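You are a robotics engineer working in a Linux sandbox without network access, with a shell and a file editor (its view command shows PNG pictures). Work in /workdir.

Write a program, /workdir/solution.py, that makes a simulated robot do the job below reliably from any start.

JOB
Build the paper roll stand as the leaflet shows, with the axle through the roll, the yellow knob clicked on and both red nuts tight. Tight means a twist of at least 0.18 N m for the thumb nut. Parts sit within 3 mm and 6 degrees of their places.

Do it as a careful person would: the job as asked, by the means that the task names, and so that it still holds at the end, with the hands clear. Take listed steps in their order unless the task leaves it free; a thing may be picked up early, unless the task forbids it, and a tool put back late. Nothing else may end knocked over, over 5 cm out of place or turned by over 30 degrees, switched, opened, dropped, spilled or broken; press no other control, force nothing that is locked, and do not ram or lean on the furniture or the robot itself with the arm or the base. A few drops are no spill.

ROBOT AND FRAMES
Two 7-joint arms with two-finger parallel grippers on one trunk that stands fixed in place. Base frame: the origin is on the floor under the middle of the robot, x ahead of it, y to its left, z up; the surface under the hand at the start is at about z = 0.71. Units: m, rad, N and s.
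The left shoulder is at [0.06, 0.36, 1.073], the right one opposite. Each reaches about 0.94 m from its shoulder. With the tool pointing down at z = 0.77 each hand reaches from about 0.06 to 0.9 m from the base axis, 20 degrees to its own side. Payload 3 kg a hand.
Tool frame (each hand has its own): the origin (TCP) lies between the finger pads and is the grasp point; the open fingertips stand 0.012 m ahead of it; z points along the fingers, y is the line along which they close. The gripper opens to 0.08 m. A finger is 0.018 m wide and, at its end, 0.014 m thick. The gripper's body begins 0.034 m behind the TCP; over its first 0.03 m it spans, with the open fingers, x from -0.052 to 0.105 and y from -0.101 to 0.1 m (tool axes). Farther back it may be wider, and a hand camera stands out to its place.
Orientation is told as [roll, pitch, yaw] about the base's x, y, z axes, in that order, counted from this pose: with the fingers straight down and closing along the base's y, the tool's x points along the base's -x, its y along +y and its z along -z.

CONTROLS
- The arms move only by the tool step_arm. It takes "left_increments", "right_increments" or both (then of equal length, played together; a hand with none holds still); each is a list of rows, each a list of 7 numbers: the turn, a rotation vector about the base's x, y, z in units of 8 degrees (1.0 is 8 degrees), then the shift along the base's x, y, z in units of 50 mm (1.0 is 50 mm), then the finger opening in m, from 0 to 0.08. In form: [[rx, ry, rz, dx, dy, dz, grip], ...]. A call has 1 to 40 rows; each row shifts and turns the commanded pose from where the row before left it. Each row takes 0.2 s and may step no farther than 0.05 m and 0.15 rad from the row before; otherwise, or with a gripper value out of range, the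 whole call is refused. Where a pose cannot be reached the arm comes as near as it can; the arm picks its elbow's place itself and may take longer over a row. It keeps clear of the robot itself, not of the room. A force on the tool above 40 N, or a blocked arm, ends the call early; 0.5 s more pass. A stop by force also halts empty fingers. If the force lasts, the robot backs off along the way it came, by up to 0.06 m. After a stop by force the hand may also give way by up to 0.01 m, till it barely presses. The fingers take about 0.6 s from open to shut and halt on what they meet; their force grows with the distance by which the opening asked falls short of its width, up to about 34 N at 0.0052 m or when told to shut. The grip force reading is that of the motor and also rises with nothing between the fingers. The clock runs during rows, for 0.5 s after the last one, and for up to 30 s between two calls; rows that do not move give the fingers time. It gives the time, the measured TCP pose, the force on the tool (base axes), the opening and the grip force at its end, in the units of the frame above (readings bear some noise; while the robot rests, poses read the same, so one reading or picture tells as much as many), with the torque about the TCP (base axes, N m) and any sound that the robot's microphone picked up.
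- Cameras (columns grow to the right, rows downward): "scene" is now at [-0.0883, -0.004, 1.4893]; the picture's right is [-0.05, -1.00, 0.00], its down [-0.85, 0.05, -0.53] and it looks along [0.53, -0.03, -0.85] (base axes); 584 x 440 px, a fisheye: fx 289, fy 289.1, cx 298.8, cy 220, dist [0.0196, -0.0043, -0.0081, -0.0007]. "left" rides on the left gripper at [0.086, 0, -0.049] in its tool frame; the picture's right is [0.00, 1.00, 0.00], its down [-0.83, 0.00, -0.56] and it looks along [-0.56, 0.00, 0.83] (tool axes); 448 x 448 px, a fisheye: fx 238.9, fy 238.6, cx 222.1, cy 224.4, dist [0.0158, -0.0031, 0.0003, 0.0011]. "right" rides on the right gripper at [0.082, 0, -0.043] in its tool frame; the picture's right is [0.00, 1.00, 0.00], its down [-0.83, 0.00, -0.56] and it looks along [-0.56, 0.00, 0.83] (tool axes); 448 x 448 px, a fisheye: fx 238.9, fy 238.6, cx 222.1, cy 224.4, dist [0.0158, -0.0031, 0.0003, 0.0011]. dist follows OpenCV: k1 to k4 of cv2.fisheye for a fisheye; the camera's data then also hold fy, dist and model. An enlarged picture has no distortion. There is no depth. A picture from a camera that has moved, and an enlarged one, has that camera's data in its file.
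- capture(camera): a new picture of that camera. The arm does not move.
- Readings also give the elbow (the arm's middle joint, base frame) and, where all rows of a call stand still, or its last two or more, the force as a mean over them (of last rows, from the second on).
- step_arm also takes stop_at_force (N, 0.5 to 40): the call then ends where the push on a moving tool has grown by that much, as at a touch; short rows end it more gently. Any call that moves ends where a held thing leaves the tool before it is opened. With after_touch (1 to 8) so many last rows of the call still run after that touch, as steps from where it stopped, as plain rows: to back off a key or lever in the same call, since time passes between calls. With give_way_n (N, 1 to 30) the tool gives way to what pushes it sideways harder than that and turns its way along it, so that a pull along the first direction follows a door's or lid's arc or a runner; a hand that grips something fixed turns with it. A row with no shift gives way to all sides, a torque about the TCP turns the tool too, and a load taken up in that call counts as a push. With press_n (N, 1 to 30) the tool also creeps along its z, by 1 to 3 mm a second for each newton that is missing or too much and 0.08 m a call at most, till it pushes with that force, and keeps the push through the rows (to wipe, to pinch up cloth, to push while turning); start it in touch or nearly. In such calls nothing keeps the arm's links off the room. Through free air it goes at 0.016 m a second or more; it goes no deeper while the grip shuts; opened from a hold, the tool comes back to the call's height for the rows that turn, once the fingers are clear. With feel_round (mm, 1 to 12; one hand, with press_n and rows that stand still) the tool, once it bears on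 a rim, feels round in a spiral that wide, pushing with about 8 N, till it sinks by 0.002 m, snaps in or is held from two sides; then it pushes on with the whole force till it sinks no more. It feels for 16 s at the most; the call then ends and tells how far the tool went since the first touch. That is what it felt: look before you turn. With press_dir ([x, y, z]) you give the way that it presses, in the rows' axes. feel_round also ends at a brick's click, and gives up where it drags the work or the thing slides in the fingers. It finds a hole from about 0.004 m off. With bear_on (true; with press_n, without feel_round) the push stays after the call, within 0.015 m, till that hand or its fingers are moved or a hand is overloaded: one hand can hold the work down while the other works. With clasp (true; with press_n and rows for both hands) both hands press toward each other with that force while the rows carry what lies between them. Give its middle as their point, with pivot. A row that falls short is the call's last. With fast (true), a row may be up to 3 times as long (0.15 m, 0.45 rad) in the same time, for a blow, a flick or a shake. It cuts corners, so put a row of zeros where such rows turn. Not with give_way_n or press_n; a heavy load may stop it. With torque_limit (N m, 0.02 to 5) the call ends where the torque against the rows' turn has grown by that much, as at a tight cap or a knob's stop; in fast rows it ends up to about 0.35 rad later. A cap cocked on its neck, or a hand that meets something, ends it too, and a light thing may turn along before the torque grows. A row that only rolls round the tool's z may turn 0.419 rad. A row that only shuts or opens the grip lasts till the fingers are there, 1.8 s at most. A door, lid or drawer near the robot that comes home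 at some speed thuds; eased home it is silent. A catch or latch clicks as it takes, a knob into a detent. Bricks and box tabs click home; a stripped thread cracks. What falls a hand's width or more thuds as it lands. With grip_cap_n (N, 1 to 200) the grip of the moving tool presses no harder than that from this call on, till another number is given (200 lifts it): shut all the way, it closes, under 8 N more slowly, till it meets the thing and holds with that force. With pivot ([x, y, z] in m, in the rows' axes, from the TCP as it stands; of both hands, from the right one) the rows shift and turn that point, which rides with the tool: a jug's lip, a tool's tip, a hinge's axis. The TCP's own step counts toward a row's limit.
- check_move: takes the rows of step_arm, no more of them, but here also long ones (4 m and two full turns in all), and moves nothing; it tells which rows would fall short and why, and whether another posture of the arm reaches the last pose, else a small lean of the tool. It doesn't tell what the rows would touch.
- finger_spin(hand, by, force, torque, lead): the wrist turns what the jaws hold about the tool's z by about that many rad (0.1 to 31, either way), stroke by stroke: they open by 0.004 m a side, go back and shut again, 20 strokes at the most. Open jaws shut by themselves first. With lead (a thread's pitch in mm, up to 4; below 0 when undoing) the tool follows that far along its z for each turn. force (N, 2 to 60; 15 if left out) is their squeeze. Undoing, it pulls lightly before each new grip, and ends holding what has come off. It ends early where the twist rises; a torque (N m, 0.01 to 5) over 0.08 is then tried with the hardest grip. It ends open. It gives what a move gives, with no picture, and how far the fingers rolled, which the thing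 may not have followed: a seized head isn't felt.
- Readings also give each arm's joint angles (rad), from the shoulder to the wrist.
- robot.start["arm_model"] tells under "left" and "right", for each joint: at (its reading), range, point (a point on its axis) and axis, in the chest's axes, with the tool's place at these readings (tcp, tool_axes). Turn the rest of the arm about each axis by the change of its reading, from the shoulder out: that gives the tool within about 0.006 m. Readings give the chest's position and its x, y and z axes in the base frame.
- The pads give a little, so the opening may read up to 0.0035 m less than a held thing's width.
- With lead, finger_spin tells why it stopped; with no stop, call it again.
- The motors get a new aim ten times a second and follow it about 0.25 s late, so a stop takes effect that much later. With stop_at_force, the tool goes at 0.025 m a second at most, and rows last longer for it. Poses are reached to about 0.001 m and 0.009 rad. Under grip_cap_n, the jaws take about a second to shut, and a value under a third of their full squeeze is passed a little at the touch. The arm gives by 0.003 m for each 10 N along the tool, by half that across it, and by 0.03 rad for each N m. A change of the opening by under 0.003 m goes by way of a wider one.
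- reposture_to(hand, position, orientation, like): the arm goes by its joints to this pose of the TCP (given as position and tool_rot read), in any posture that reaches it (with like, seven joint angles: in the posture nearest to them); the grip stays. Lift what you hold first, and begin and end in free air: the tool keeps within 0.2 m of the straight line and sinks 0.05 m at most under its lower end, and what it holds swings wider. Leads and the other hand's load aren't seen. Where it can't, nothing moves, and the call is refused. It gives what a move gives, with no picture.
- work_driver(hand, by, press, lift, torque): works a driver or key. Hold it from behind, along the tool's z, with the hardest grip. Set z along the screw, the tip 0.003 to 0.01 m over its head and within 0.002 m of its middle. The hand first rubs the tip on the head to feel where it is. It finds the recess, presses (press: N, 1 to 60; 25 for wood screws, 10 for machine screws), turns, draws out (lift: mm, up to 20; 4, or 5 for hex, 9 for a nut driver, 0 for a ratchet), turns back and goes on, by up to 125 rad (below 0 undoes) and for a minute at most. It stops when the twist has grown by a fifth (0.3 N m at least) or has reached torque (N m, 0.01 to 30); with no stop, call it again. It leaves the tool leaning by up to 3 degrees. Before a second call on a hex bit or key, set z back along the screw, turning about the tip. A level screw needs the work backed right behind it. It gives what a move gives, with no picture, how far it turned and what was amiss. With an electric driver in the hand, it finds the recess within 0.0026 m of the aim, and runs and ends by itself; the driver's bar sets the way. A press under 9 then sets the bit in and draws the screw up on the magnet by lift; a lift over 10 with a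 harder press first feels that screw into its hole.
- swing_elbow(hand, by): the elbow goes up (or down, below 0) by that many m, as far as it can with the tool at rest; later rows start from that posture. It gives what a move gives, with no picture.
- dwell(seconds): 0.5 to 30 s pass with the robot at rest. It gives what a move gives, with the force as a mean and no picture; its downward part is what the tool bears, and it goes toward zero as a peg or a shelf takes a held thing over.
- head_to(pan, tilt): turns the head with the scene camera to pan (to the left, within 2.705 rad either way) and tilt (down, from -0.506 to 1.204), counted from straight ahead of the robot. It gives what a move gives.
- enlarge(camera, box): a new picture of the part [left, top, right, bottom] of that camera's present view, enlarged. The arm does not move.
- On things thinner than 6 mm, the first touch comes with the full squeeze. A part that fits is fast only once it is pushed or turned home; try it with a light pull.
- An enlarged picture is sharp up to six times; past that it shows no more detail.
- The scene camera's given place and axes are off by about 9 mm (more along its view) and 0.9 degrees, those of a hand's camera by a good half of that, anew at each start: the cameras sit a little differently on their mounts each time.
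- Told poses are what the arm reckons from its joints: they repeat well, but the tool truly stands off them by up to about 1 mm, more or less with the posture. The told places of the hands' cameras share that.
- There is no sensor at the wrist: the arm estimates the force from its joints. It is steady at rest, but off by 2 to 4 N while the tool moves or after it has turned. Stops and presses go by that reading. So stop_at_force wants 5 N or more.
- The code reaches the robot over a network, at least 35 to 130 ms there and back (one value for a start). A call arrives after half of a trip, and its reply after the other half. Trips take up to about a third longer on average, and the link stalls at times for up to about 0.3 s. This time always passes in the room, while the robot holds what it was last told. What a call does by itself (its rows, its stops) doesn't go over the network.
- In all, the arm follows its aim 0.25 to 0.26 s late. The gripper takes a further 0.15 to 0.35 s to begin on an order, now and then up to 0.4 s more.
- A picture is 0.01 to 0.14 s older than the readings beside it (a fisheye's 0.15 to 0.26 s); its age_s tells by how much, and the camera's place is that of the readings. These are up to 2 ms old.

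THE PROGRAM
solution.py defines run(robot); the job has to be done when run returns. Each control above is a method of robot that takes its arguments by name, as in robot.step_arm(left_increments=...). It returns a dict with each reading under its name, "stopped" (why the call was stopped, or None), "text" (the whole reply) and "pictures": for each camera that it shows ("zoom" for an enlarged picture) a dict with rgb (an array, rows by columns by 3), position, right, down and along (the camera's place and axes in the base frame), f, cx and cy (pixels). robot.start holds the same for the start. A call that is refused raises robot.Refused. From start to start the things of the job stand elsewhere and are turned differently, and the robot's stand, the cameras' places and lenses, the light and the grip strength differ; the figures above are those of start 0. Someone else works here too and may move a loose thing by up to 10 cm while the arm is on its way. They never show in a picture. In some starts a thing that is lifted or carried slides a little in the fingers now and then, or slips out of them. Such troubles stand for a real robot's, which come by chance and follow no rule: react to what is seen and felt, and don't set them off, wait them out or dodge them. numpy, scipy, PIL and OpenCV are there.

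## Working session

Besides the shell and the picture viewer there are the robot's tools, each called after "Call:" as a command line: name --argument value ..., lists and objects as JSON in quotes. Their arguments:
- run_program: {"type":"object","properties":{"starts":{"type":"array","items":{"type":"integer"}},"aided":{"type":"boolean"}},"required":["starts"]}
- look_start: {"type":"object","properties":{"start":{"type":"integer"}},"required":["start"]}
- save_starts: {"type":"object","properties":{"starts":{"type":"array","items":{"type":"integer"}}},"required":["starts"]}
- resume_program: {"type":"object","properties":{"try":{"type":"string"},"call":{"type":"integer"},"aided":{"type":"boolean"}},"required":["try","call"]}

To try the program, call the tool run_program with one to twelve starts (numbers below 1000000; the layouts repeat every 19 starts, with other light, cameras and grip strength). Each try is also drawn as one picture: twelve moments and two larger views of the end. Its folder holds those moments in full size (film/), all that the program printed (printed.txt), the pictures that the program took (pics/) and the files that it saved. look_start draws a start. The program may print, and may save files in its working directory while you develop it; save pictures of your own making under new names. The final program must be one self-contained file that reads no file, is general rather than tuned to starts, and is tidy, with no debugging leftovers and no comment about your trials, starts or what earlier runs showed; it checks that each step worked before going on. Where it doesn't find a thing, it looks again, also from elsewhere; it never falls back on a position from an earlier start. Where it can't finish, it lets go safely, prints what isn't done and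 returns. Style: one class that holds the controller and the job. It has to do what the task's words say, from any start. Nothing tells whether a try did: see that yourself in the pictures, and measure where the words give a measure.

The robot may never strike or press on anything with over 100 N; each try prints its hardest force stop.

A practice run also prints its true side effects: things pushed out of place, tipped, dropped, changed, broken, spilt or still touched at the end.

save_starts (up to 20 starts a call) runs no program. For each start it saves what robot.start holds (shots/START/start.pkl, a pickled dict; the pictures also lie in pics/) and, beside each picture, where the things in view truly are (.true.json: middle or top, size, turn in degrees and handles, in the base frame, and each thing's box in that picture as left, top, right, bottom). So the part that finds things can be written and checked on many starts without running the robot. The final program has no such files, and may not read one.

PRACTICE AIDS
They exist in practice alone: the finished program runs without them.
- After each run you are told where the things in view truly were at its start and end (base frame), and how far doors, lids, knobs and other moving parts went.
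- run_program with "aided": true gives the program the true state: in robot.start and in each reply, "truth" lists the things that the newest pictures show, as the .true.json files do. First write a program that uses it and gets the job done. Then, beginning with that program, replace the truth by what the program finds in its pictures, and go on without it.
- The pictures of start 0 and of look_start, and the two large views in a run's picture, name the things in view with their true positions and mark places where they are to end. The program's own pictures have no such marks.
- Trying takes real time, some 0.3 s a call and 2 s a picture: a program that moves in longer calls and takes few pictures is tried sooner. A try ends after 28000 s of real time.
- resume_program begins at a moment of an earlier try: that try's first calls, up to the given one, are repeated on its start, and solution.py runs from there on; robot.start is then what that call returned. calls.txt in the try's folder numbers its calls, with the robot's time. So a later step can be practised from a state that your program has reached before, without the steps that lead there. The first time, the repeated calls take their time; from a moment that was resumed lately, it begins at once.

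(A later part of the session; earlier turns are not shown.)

```bash
cd /workdir && sed -n 324,359p src/10_head.py; sed -n 1,240p src/20_body.py
```

```text
    return local[:, :2] * scale[:, None] * [lens["f"], lens.get("fy", lens["f"])] + [lens["cx"], lens["cy"]]


def in_picture(lens, camera, points):
    pixels = project(lens, camera, points)
    lit = "dist" not in lens or np.linalg.norm(pixels - [lens["cx"], lens["cy"]], axis=1) < 245
    return ((pixels > 4) & (pixels < 443)).all(1) & lit


def sample(image, pixels):
    pixels = pixels.astype(np.float32)
    return cv2.remap(image, pixels[..., 0], pixels[..., 1], cv2.INTER_LINEAR, borderMode=cv2.BORDER_REPLICATE)


def ramp(value, low, high):
    return np.clip((value - low) / (high - low), 0, 1)


def likeness(rgb, colour):
    """How much each pixel looks like a part's colour, from 0 to 1."""
    hue, saturation, value = cv2.split(cv2.cvtColor(rgb.astype(np.float32) / 255, cv2.COLOR_RGB2HSV))
    if colour == "white":
        return ramp(saturation, 0.42, 0.28) * ramp(value, 0.2, 0.4)
    if colour == "black":
        return ramp(value, 0.42, 0.22)
    middle, width, pale = {"wood": (32, 14, 0.24), "teal": (186, 22, 0.36),
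                           "red": (2, 13, 0.5), "yellow": (50, 9, 0.6)}[colour]
    return (ramp(np.abs(wrap(hue - middle)), width + 7, width) * ramp(saturation, pale - 0.09, pale + 0.09)
            * ramp(saturation * value, 0.03, 0.07))


def contrast_image(rgb):
    """Brightness and colour channels in which a step counts alike in light and in shade."""
    light = np.log(cv2.GaussianBlur(rgb.astype(np.float32), (0, 0), 0.7) + 40)
    return light @ np.array([[0.33, 1.0, -0.5], [0.33, 0.0, 1.0], [0.33, -1.0, -0.5]], np.float32)


class StandBuilder:
    """The controller and the job."""

    def __init__(self, robot):
        self.robot = robot
        self.reading = robot.start
        self.lens = {hand: robot.start["pictures"][hand] for hand in HANDS}
        self.aim = {hand: self.tool(hand) for hand in HANDS}
        self.mount = {hand: inv(self.tool(hand)) @ self.told_camera(self.lens[hand]) for hand in HANDS}
        self.correction = {hand: np.eye(4) for hand in HANDS}
        self.grip = {hand: OPEN for hand in HANDS}
        self.held = {hand: None for hand in HANDS}
        self.in_hand = {}  # each held part's pose in the tool frame
        self.entry = {}  # the tool pose from which it is being put in
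        self.where = {}
        self.home = {}  # where each part lay at first
        self.mounted = {}  # part: what it sits on, and its pose on that
        self.doubted = set()  # parts that have to be looked for
        self.mistaken = []  # places where something else was taken for a part
        self.evidence = []

    # ------------------------------------------------------------ moving

    def tool(self, hand):
        angles = np.degrees(self.reading[hand + "_tool_rot"])
        return at(*self.reading[hand + "_position"]) @ turn("xyz", angles) @ down()

    def opening(self, hand):
        return self.reading[hand + "_opening"]

    def lost(self, hand):
        return self.held[hand] is not None and self.opening(hand) < 0.015

    def note(self, reply):
        self.reading = reply
        for hand, name in self.held.items():
            if name:
                self.where[name] = self.tool(hand) @ self.in_hand[hand]
                self.where.update({rider: self.where[name] @ seat for rider, seat in self.riders(name).items()})
        return reply

    def riders(self, name):
        return {rider: seat for rider, (carrier, seat) in self.mounted.items() if carrier == name}

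    def carried(self):
        return [part for name in self.held.values() if name for part in (name, *self.riders(name))]

    @staticmethod
    def heading(hand, pose):
        """Splits a tool pose into a turn about the vertical, unwound as the wrist allows, and a lean."""
        _, _, z, w = Rotation.from_matrix((pose @ down())[:3, :3]).as_quat()
        middle = np.degrees(np.arctan2(*(pose[:2, 3] - SHOULDER[hand])[::-1])) - 45 * SIDE[hand]
        yaw = middle + wrap(np.degrees(2 * np.arctan2(z, w)) - middle)
        return yaw, rotvec(pose @ down() @ turn("z", -yaw)), abs(yaw - middle)

    def legs(self, hand, start, goal, step, count=None):
        """Poses on a straight way from start to goal, at most step apart."""
        (yaw0, lean0, _), (yaw1, lean1, _) = self.heading(hand, start), self.heading(hand, goal)
        if abs(wrap(yaw1 - yaw0)) < 25:
            yaw1 = yaw0 + wrap(yaw1 - yaw0)
        angle = np.radians(abs(yaw1 - yaw0)) + np.linalg.norm(lean1 - lean0)
        count = count or int(max(apart(start, goal)[0], angle * 0.3) / step) + 1
        return [nudge(np.r_[start[:3, 3] + t * (goal[:3, 3] - start[:3, 3]), lean0 + t * (lean1 - lean0)])
                @ down(yaw0 + t * (yaw1 - yaw0)) for t in np.arange(1, count + 1) / count]

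    def route(self, hand, goals, step):
        poses = [self.aim[hand]]
        for goal in goals:
            poses += self.legs(hand, poses[-1], goal, step)
        return poses[1:]

    def rows(self, hand, poses):
        """The rows that lead through these poses; a number among them sets the finger opening."""
        rows, before = [], self.aim[hand]
        for pose in poses:
            if np.isscalar(pose):
                self.grip[hand], pose = pose, before
            rows.append([*(np.degrees(rotvec(pose @ inv(before))) / 8).tolist(),
                         *((pose[:3, 3] - before[:3, 3]) / 0.05).tolist(), float(self.grip[hand])])
            before = pose
        return rows

    def play(self, routes, **options):
        """Runs the hands along their poses together; tells whether nothing stopped them."""
        length = max(map(len, routes.values()))
        for first in range(0, length, 40):
            part = {hand: (poses + poses[-1:] * length)[first:min(first + 40, length)]
                    for hand, poses in routes.items()}
            rows = {hand + "_increments": self.rows(hand, poses) for hand, poses in part.items()}
            stopped = self.note(self.robot.step_arm(**rows, **options))["stopped"]
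            for hand, poses in part.items():
                self.aim[hand] = self.tool(hand) if stopped else poses[-1]
            if "left the tool" in (stopped or "") or any(map(self.lost, HANDS)):
                raise RuntimeError("a part slipped out of the fingers")
            if stopped:
                return False
        return True

    def move(self, hand, *goals, speed=0.2, settle=2):
        """A move through free air; it has to arrive."""
        poses = self.route(hand, goals, speed * 0.2)
        arrived = self.play({hand: poses + poses[-1:] * settle})
        off, angle = apart(self.tool(hand), goals[-1])
        if arrived and settle and 1 < max(off / 0.001, angle) < 15:
            self.aim[hand] = self.tool(hand)
            arrived = self.play({hand: self.route(hand, goals[-1:], 0.02) + [goals[-1]] * 2})
            off, angle = apart(self.tool(hand), goals[-1])
        if not arrived or off > 0.004 or angle > 2.5:
            self.aim[hand] = self.tool(hand)
            raise RuntimeError(f"the {hand} hand did not arrive ({self.reading['stopped'] or 'it fell short'})")

    def reaches(self, hand, *goals):
        """Whether the hand can follow a way through these poses."""
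        poses = self.route(hand, goals, 0.04)
        rows = self.rows(hand, poses[::-(len(poses) // 40 + 1)][::-1])
        return "fall short" not in self.robot.check_move(**{hand + "_increments": rows})["text"]

    def set_grip(self, hand, opening):
        self.play({hand: [opening, self.aim[hand], self.aim[hand]]}, grip_cap_n=200)

    def hull(self, hand, pose):
        """Points on a hand and on what it holds, with the tool at that pose."""
        points = outline(hand_solids(self.opening(hand)), step=0.008)[0]
        if name := self.held[hand]:
            load = [carry(seat, points_of(part)) for part, seat in {name: at(), **self.riders(name)}.items()]
            points = np.vstack([points, carry(self.in_hand[hand], np.vstack(load))])
        return carry(pose, points)

    def clearance(self, hand, pose, ignore=()):
        """How near a hand and what it holds would come to the parts that lie around."""
        points, solids = self.hull(hand, pose), hand_solids(self.opening(hand))
        other = OTHER[hand]
        gaps = [points[:, 2].min() - TABLE + 0.01,
                distance(hand_solids(self.opening(other)), carry(inv(self.tool(other)), points)).min() - 0.01]
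        for name, place in self.where.items():
            if name not in (*ignore, *self.carried()) and apart(place, pose)[0] < 0.5:
                gaps += [distance(shape_of(name).solids, carry(inv(place), points)).min(),
                         distance(solids, carry(inv(pose), self.corners(name))).min()]
        return min(gaps)

    def way_over(self, hand, goal):
        """Up, across above everything on the table, and down to the goal.

        The way bends round the room by the shoulder, which a hand can enter only low down. There, and with a nut
        or the knob, which should not fall far, it goes only as high as the things along it demand."""
        start, shoulder = self.aim[hand], SHOULDER[hand]
        if apart(start, goal)[0] < 0.02 and apart(start, goal)[1] < 10:
            return [goal]
        skyline = np.full((200, 200), TABLE + 0.02)
        for points in map(self.corners, set(self.where) - set(self.carried())):
            np.maximum.at(skyline, squares(points), points[:, 2].max())
        skyline = maximum_filter(skyline, 7)
        way, heights = [start, *self.legs(hand, start, goal, 0.036)], []
        radii = np.array([np.linalg.norm(pose[:2, 3] - shoulder) for pose in way])
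        steps = 0.03 * np.arange(len(way))
        wider = np.maximum(radii, np.minimum(np.minimum(radii[0] + steps, radii[-1] + steps[::-1]), NEAR))
        way = [at(*unit(pose[:2, 3] - shoulder) * more) @ pose for pose, more in zip(way, wider - radii)]
        for pose, radius in zip(way, wider):
            hull = self.hull(hand, pose)
            low = self.held[hand] in SMALL or radius < NEAR - 0.01
            ground = skyline[squares(hull)] if low else max(skyline.max(), TABLE + 0.06)
            heights.append(pose[2, 3] + 0.025 + (ground - hull[:, 2]).max())
        heights = maximum_filter(heights, 3)
        return [raised(pose, max(height, pose[2, 3])) for pose, height in zip(way, heights)] + [goal]

    def twist(self, hand):
        """How far an arm has wound up about its shoulder, in rad."""
        return abs(self.reading[hand + "_joint angles"][2])

    def parking_place(self, hand):
        return at(*SHOULDER[hand], 1.06) @ turn("z", -SIDE[hand] * np.degrees(POSTURE[0])) @ at(NEAR) @ down(0, 15)

    def parked(self, hand):
        return apart(self.tool(hand), self.parking_place(hand))[0] < 0.005 and self.twist(hand) < 0.6

    def go(self, hand, goal):
        """Takes a hand to a pose; an arm that cannot follow, or winds up, starts afresh from its parking place."""
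        self.entry.pop(hand, None)
        if not self.parked(hand) and self.reaches(hand, *(way := self.way_over(hand, goal))):
            self.move(hand, *way)
            if self.twist(hand) < 1.7 or np.linalg.norm(goal[:2, 3] - SHOULDER[hand]) < NEAR:
                return
        self.park(hand)
        if not self.reaches(hand, *(way := self.way_over(hand, goal))):
            raise RuntimeError(f"the {hand} hand has no way to get there")
        self.move(hand, *way)

    def park(self, hand):
        """Takes a hand up and to its side, and unwinds the arm there."""
        self.entry.pop(hand, None)
        place, start = self.parking_place(hand), self.aim[hand]
        if apart(start, place)[0] > 0.005:
            outward = at(*SHOULDER[hand] + 0.45 * unit(start[:2, 3] - SHOULDER[hand]), 0.95) @ inv(at(*start[:3, 3]))
            ways = (self.way_over(hand, goal) for goal in (place, outward @ start))
            way = next((way for way in ways if self.reaches(hand, *way)), [at(z=0.1) @ start])
            if not self.play({hand: self.route(hand, way, 0.04) + way[-1:] * 2}):
                raise RuntimeError(f"the {hand} hand met something")
        if not self.parked(hand):
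            angles = Rotation.from_matrix((place @ down())[:3, :3]).as_euler("xyz")
            self.note(self.robot.reposture_to(hand=hand, position=place[:3, 3].tolist(), orientation=angles.tolist(),
                                              like=POSTURE))
            self.aim[hand] = self.tool(hand)

    def choose(self, hand, poses, ignore=(), room=0.003):
        if (index := self.best_of(hand, poses, ignore, room)) is None:
            raise RuntimeError(f"the {hand} hand has no way to get there")
        return index

    def best_of(self, hand, poses, ignore=(), room=0.003, back=0.0):
        """The index of the first pose that the hand can take up clear of things, else of the clearest one.

        It comes to the pose along its fingers, from that far back."""
        poses = {i: pose for i, pose in enumerate(poses) if self.heading(hand, pose)[2] < WRIST}
        gaps = {i: min(self.clearance(hand, pose, ignore), room) for i, pose in poses.items()}
        free = [i for i in sorted(gaps, key=lambda i: -gaps[i])[:40] if gaps[i] > -0.002]
        while free:
            for i in free:
                if self.reaches(hand, *self.way_over(hand, poses[i] @ at(z=-back)), poses[i]):
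                    return i
            if self.parked(hand):
                break
            self.park(hand)
        return None

    def creep(self, hand, goal, speed=0.02, force=9):
        """A slow move that ends at a touch; tells whether it got there untouched."""
        return self.play({hand: self.route(hand, [goal], speed * 0.2) + [goal]}, stop_at_force=force)

    def press(self, hand, force, seconds=2.0, way=(), **options):
        """Pushes along the fingers, on a way and then at rest, and eases off where the tool has got to."""
        way = [self.aim[hand], *way]
        self.play({hand: way + way[-1:] * int(seconds * 5)}, press_n=force, **options)
        self.aim[hand] = self.tool(hand) @ at(z=self.push(hand) * GIVE)

    def push(self, hand):
        """The force with which the tool presses along its fingers."""
        return -np.dot(self.reading[hand + "_contact_force"], self.tool(hand)[:3, 2])

    # ------------------------------------------------------------ seeing
```

```bash
cd /workdir && cat src/30_find.py
```

```text
    # ------------------------------------------------------------ finding

    def floor(self, pose):
        """The height of the board, tray or table under a place."""
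        for support, height in (("board", 0.02), ("small tray", 0.004), ("large tray", 0.004)):
            if support in self.where:
                offset = carry(inv(self.where[support]), pose[:3, 3])
                if (np.abs(offset[:2]) < shape_of(support).solids[0].half[:2] - 0.005).all():
                    return TABLE + height
        return TABLE

    def occupied(self, name, eye, point):
        """Whether what shows at a point is known to be something other than this part."""
        column = point + np.outer(np.linspace(-0.08, 0.08, 17), [0, 0, 1])
        alike = [other for other in self.where if other != name and other not in self.carried()
                 and (shape_of(other) is shape_of(name) or (name, other) == ("roll", "ledge"))]
        return (any(distance(shape_of(other).solids[:3], carry(inv(self.where[other]), column)).min() < 0.006
                    for other in alike)
                or any(np.linalg.norm(np.cross(unit(point - eye), place - eye)) < 0.02 for place in self.mistaken))

    def spot(self, view, name):
        """Looks for a loose part in a picture; tells whether it is there."""
        known, eye, flat = self.where, self.camera(view)[:3, 3], name == "board" or "tray" in name
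        lowest, moved = points_of(name)[:, 2].min(), name in self.home and not flat
        heights = np.array([0.0] if name in SMALL else [0.0, 0.03, 0.08]) - lowest if moved else [shape_of(name).rest]
        resting, askew = doubt(6, 6, 0.6, 0.2, 0.2, 2), doubt(6, 6, 5, 4, 4, 3)
        guesses, found = [], []
        for height in heights:
            for rank, pose in enumerate(self.candidates(view, name, TABLE + height)):
                lift = 0 if flat else max(self.floor(pose) - lowest - pose[2, 3], 0)
                pose = at(*(eye - pose[:3, 3]) * lift / (eye[2] - pose[2, 3])) @ pose
                handicap = (0.04 if "tray" in name else 0.01) * rank
                if name != "board" or not self.home or apart(pose, known[name])[1] < 90:
                    guesses.append((pose, resting, handicap))
                if moved:
                    guesses += [(way, askew, handicap) for way in ways_to_lie(name, pose)]
                elif not flat and name not in SMALL:
                    guesses.append((pose, askew, handicap + 0.06))
        for pose, spread, handicap in guesses:
            self.where = {**known, name: pose}
            share = self.fit([view], {name: spread}, 0.010)[name] + 0.12 * ("tray" in name)
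            if share > SEEN and self.evidence[0].seen > (0.3 if name in self.home else 0.5):
                found.append((share * (0.6 + 0.4 * self.evidence[0].filled.mean()) - handicap, self.where))
        share, where = max(found, key=lambda item: item[0], default=(0, None))
        self.where = where if share > SEEN else known
        return share > SEEN

    def search(self, first, *names):
        """Looks over the table, from one place after another, until these parts are found in their order."""
        missing = list(names)
        posts = [(0.42, 0.36, 0), (0.58, 0.33, 0), (0.48, 0.08, -20), (0.4, 0.5, -60), (0.62, 0.1, -90)]
        if names[0] in self.where:
            x, y = self.where[names[0]][:2, 3]
            posts.insert(0, (np.clip(x, 0.4, 0.62), np.clip(y * SIDE[first], -0.05, 0.45), 0))
        for (x, y, yaw), hand in product(posts, (first, OTHER[first])):
            if not self.held[hand]:
                self.go(hand, at(x, y * SIDE[hand], TABLE + 0.35) @ down(yaw * SIDE[hand], 15))
            view = self.look(hand)
            while missing and self.spot(view, missing[0]):
                missing.pop(0)
            if not self.held[hand] and (missing or hand != first):
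                self.park(hand)
            if not missing:
                return
        self.mistaken.clear()
        raise RuntimeError(f"the {missing[0]} is not to be seen")

    def examine(self, hand, name, guesses):
        """Makes out from two near views which of these guesses fits a part; tells whether any does."""
        points = np.vstack([carry(pose, points_of(name)[::4]) for pose in guesses])
        low, high = points.min(0), points.max(0)
        views, found = [], []
        for yaws, tilt in (((0, 30, -30, 60, -60), 22), ((-75, 75, -50, 50, -100, 100), 48)):
            self.watch(hand, (low + high) / 2, [yaw * SIDE[hand] for yaw in yaws], 0.16 + 0.4 * max(high - low), tilt)
            views.append(self.look(hand, points, 0.025))
        for self.where[name] in guesses:
            self.fit(views, {name: doubt(8, 8, 8, 7, 7, 7)}, 0.016)
            found.append((self.fit(views, {name: LOOSE}, 0.005)[name], self.where[name]))
        share, self.where[name] = max(found, key=lambda item: item[0])
        if name in ("axle", "roll"):
            direction = self.where[name][:3, 0]
            self.where[name] = level(self.where[name]) @ turn("y", -np.degrees(np.arcsin(direction[2])))
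        if share > SEEN:
            self.doubted.discard(name)
        return share > SEEN

    def find_again(self, name):
        """Finds a part that has been moved or dropped. The axle may be in the roll."""
        hand = "right" if name in SMALL or name in FORKS else "left"
        if self.held[hand]:
            self.put_down(hand)
        self.park(OTHER[hand])
        if name in self.riders("roll"):
            depth = -self.mounted.pop(name)[1][0, 3]
            guesses = [self.where["roll"] @ turn("z", flip) @ at(-x, 0, -0.0035)
                       for flip in (0, 180) for x in depth + np.arange(-0.075, 0.08, 0.015) if x > 0.1]
            if self.examine(hand, name, guesses):
                self.note_axle()
                return
        before = self.where[name]
        self.mounted.pop(name, None)
        self.search(hand, name)
        if name == "board":
            self.watch(hand, self.where[name][:3, 3], [0, -30, 30], 0.32, 25)
            self.measure({hand: self.corners(name)}, {name: BOARD})
        elif not self.examine(hand, name, ways_to_lie(name, self.where[name])):
            self.mistaken.append(carry(self.where[name], centre_of(name)))
            self.where[name] = before
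            raise RuntimeError(f"what looked like the {name} is something else")

    def note_axle(self):
        """Counts the axle as riding in the roll, which then points the way the axle does."""
        if self.where["roll"][:3, 0] @ self.where["axle"][:3, 0] < 0:
            self.where["roll"] = self.where["roll"] @ turn("z", 180)
        self.mounted["axle"] = "roll", at(carry(inv(self.where["roll"]), self.where["axle"][:3, 3])[0], 0, -0.0035)

    def calibrate(self):
        """Finds how the cameras truly sit on the hands and which way round the board lies, from six views of it."""
        views = []
        for hand in HANDS:
            self.correction[hand] = np.eye(4)
            for reach, yaw, tilt in ((0.34, 0, 16), (0.27, -85, 38), (0.27, 35, 34)):
                poses = [self.facing(hand, self.where["board"][:3, 3], reach, yaw * share * SIDE[hand], tilt + more)
                         for share in (1, 0.7) for more in (0, 10, 20)]
                self.go(hand, poses[self.choose(hand, poses)])
                views.append(self.look(hand, self.corners("board"), 0.025))
            self.park(hand)
        board, results = raised(level(self.where["board"]), TABLE + 0.02), []
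        for flip in (0, 180):
            self.where["board"], self.correction = board @ turn("z", flip), dict.fromkeys(HANDS, np.eye(4))
            self.fit(views, {"board": doubt(8, 8, 0.03, 0.05, 0.05, 3)}, 0.02, calibrate=True)
            shares = [self.agreement([e for e in self.evidence if e.view is view]) for view in views]
            results.append((shares, self.where["board"], self.correction))
        shares, self.where["board"], self.correction = max(results, key=lambda result: sum(result[0]))
        if min(shares) < SEEN - 0.12:
            raise RuntimeError("the board does not show alike in all pictures")

    def measure(self, cameras, spreads, search=0.006):
        """Measures parts anew. cameras: for each hand that looks, its points of interest.

        Each part has to be about where it is expected, but a held one may have slid in the fingers.
        Parts other than the first may be out of sight."""
        if "board" in spreads:
            self.where["board"] = raised(level(self.where["board"]), TABLE + 0.02)
        views = [self.look(hand, points) for hand, points in cameras.items()]
        before, results = (self.where, self.in_hand), []
        wide = {}
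        while len(results) < 1 + bool(wide):
            self.where, self.in_hand = map(dict, before)
            if wide:
                self.fit(views, wide, search * 3)
            shares = self.fit(views, spreads, search)
            shares = {name: share for i, (name, share) in enumerate(shares.items())
                      if i == 0 or sum(e.length.sum() for e in self.evidence if e.name == name) > 15}
            results.append((np.mean(list(shares.values())) - 0.03 * bool(wide), shares, self.where, self.in_hand))
            wide = {name: SLID if name in self.held.values() else spreads[name] * 3 for name, share in shares.items()
                    if name in self.held.values() or share < SEEN + 0.1} or wide
        _, shares, self.where, self.in_hand = max(results, key=lambda result: result[0])
        glimpsed = set(list(shares)[1:]) & set(self.riders("board"))
        if missed := [name for name, share in shares.items() if share < SEEN - (0.25 if name in glimpsed else 0.07)]:
            self.where, self.in_hand = before
            self.doubted.update(missed)
            raise RuntimeError(f"the {missed[0]} is not where it was")
        self.doubted -= set(shares)

    def watch(self, hand, point, yaws, reach=0.28, tilt=50):
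        """Brings a free hand's camera to look at a point, with the first of these headings that it can take."""
        poses = [self.facing(hand, point, reach + more, yaw, tilt - steeper)
                 for more, steeper in ((0, 0), (0, 12), (0.06, 6), (0.06, 22), (0.03, 45)) for yaw in yaws]
        self.go(hand, poses[self.choose(hand, poses, room=0.03)])

    def around(self, name, x=0.0, y=0.0, z=0.0, size=0.03):
        """Points that span a ball around a place on a part."""
        return carry(self.where[name], np.vstack([np.eye(3), -np.eye(3)]) * size + [x, y, z])

    def on_board(self, name):
        return inv(self.where["board"]) @ self.where[name]

    def confirm(self, name, seat, cameras, spread=LOOSE / 2):
        """Counts a part as mounted once it is seen in that seat on the board; in doubt, a closer look decides."""
        def sits():
            marks = [[0, 0, 0], [0.04, 0, 0]] if name in FORKS else ENDS
            off = np.linalg.norm(carry(self.on_board(name), marks) - carry(seat, marks), axis=1).max()
            return off < 0.0045 and not self.doubted

        self.where[name] = self.where["board"] @ seat
        with suppress(RuntimeError):
            self.measure(cameras, {name: spread, "board": BOARD / 2})
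        if not sits():
            self.find_again("board")
            if not (self.examine("left", name, [self.where["board"] @ seat]) and sits()):
                self.doubted.add(name)
                raise RuntimeError(f"the {name} does not sit in its place")
        self.mounted[name] = "board", seat

    # ------------------------------------------------------------ handling

    def close_on(self, hand, name):
        self.set_grip(hand, 0.0)
        if not -0.006 < self.opening(hand) - width_of(name) < 0.003:
            self.set_grip(hand, width_of(name) + 0.018)
            self.doubted.add(name)
            raise RuntimeError(f"the fingers did not close on the {name} as they should")
        if name in SMALL:
            x, y, _ = self.tool(hand)[:3, 1] @ self.where[name][:3, :3]
            self.where[name] = self.where[name] @ turn("z", np.degrees(np.arctan2(-x, y)))
        self.held[hand], self.in_hand[hand] = name, inv(self.tool(hand)) @ self.where[name]

    def let_go(self, hand, back=0.05, extra=0.016):
        """Opens the fingers a little and draws them back."""
        self.held[hand] = None
        self.entry.pop(hand, None)
        self.set_grip(hand, min(self.opening(hand) + extra, OPEN))
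        if back:
            self.move(hand, self.aim[hand] @ at(z=-back))

    def take(self, hand, name, grasps, spread):
        """Grips a part at the first of these grasps, given in its frame, that is free; tells whether one is."""
        def goal(grasp):
            pose = self.where[name] @ grasp
            return at(z=max(self.floor(pose) + 0.0015 - self.hull(hand, pose)[:, 2].min(), 0)) @ pose

        self.set_grip(hand, width_of(name) + 0.011)
        within = ["axle"] if name == "roll" and "axle" in self.mounted else []
        if (index := self.best_of(hand, map(goal, grasps), [name, *within], back=0.07)) is None:
            return False
        grasp = grasps[index]
        self.go(hand, goal(grasp) @ at(z=-0.07))
        self.measure({hand: self.corners(name)}, {name: spread})
        self.move(hand, goal(grasp) @ at(z=-0.028), speed=0.1)
        self.measure({hand: self.corners(name)}, {name: spread / 2})
        self.move(hand, goal(grasp) @ at(z=-0.024), settle=0)
        if not self.creep(hand, goal(grasp)):
            self.doubted.add(name)
            raise RuntimeError(f"the {hand} hand met something on its way to the {name}")
        self.close_on(hand, name)
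        return True

    def deepen(self, hand, depth):
        """Slips the fingers further down over what they hold, opened so little that they pass a rim beside it."""
        name = self.held[hand]
        self.let_go(hand, 0, width_of(name) + 0.0015 - self.opening(hand))
        self.creep(hand, at(z=-depth) @ self.aim[hand], 0.005, 6)
        self.close_on(hand, name)

    def grasp(self, hand, name, grasp, spread):
        """Grips a part that cannot be laid elsewhere."""
        if not self.take(hand, name, [grasp], spread):
            raise RuntimeError(f"the {hand} hand cannot get at the {name}")

    def fetch(self, hand, name, grasp):
        """Picks up a loose part at this grasp. One that has tumbled or lies awkwardly is first laid right."""
        for _ in range(4):
            if self.held[hand] == name:
                return
            self.park(OTHER[hand])
            pose = self.where[name]
            grasps = [turn("x", 180 * (name in FORKS and pose[2, 2] < 0)) @ grasp]
            upright = pose[2, 2] > 0.8 or name in FORKS
            if name in SMALL and upright:
                if abs(pose[2, 3] - self.floor(pose)) < 0.005:
                    pose = self.where[name] = raised(level(pose), self.floor(pose))
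                yaws = sorted(YAWS, key=lambda yaw: abs(self.heading(hand, pose @ turn("z", yaw) @ grasp)[0]))
                grasps = [at(z=height) @ turn("z", yaw) @ grasp for height in (0, 0.005) for yaw in yaws]
            if upright and self.take(hand, name, grasps, RESTING):
                return
            self.lay_right(hand, name)
        raise RuntimeError(f"the {name} does not come to lie right")

    def lay_right(self, hand, name):
        """Takes a part any way it can be taken and lays it down where it is easy to get at."""
        if not self.take(hand, name, grasps_of(name, self.where[name]), LOOSE / 2):
            self.doubted.add(name)
            raise RuntimeError(f"the {hand} hand cannot get at the {name}")
        self.put_down(hand)
        self.examine(hand, name, ways_to_lie(name, self.where[name]))
        self.find_doubted()

    def bring(self, hand, target):
        """The tool pose that puts the held part at target."""
        return target @ inv(self.where[self.held[hand]]) @ self.aim[hand]

    def line_up(self, hand, target, spreads, cameras, marks, precision=0.0005):
        """Measures the held part against its seat and moves it until its marks are where target() has them."""
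        name = self.held[hand]
        for attempt in range(6):
            if attempt < 3:
                self.measure(cameras, {part: spread / (1 + 2 * attempt) for part, spread in spreads.items()})
            miss = carry(target(), marks) - carry(self.where[name], marks)
            if np.linalg.norm(miss, axis=1).max() < precision * (1 + attempt / 2):
                self.entry.setdefault(hand, self.aim[hand])
                return
            shift_only = len(marks) == 1 and apart(self.where[name], target())[1] < 0.6
            goal = at(*miss[0]) @ self.where[name] if shift_only else target()
            self.move(hand, self.bring(hand, goal), speed=0.05, settle=3)
        raise RuntimeError(f"the {name} cannot be lined up")

    def put_down(self, hand):
        """Lays a long part back where it lay at first, and any other at the most open place on the small tray."""
        name = self.held[hand]
        if name in SMALL or name in FORKS:
            others = np.vstack([self.corners(other) for other in self.where if other != name and "tray" not in other])
            places = [carry(self.where["small tray"], [x, y, 0.004])
                      for x, y in product((-0.05, -0.025, 0, 0.025, 0.05), repeat=2)]
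            place = max(places, key=lambda place: np.linalg.norm(others - place, axis=1).min())
            middle = carry(self.in_hand[hand], centre_of(name))
            poses = [at(*place) @ down(yaw, setting_lean(name, self.in_hand[hand])[0]) @ at(*-middle) for yaw in YAWS]
            poses = [at(z=place[2] - self.hull(hand, pose)[:, 2].min()) @ pose for pose in poses]
            if name in FORKS:
                poses.sort(key=lambda pose: abs(wrap(yaw_of(pose @ self.in_hand[hand]) - yaw_of(self.home[name]))))
        else:
            lying = self.home[name] @ (at(z=0.016) @ turn("x", 180) if self.in_hand[hand][2, 2] > 0 else at())
            poses = [at(x) @ lying @ inv(self.in_hand[hand]) for x in (0, -0.012, 0.012, -0.025, 0.025)]
        pose = poses[self.choose(hand, [at(z=0.005) @ pose for pose in poses], ["small tray", "large tray"])]
        self.go(hand, at(z=0.02) @ pose)
        self.creep(hand, pose, 0.008, 6)
        self.doubted |= {name, *self.riders(name)}
        self.let_go(hand)

    def find_doubted(self):
        fixed = set(self.riders("board")) - set(NUTS)
        self.doubted = {"board" if name in fixed else name for name in self.doubted}
        while self.doubted:
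            self.find_again(min(self.doubted, key=lambda name: (name != "board", name == "axle", name)))

    def recover(self):
        """Gets the hands clear after something has gone wrong, and looks for the parts that may have moved."""
        self.note(self.robot.dwell(seconds=2))
        self.aim = {hand: self.tool(hand) for hand in HANDS}
        for hand in filter(self.lost, HANDS):
            self.doubted |= {self.held[hand], *self.riders(self.held[hand])}
            self.held[hand] = None
        for hand, name in self.held.items():
            with suppress(RuntimeError):
                if name and (name in self.mounted or name == self.held[OTHER[hand]]):
                    self.let_go(hand)
                elif name and hand in self.entry:
                    self.creep(hand, self.entry.pop(hand), 0.03, 15)
                elif not name and self.aim[hand][2, 3] < TABLE + 0.25:
                    self.let_go(hand, 0.05, 0.016 * (self.grip[hand] == 0))
        for hand in sorted(HANDS, key=lambda hand: self.held[hand] is not None):
            if self.held[hand] in self.doubted:
                self.put_down(hand)
            if not self.held[hand]:
                self.set_grip(hand, OPEN)
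            if not self.held[hand] or self.twist(hand) > 1.2:
                try:
                    self.park(hand)
                except self.robot.Refused:
                    self.park(OTHER[hand])
                    self.park(hand)
        if self.home:
            self.find_doubted()
        for hand in HANDS:
            if not self.held[hand]:
                self.park(hand)
```

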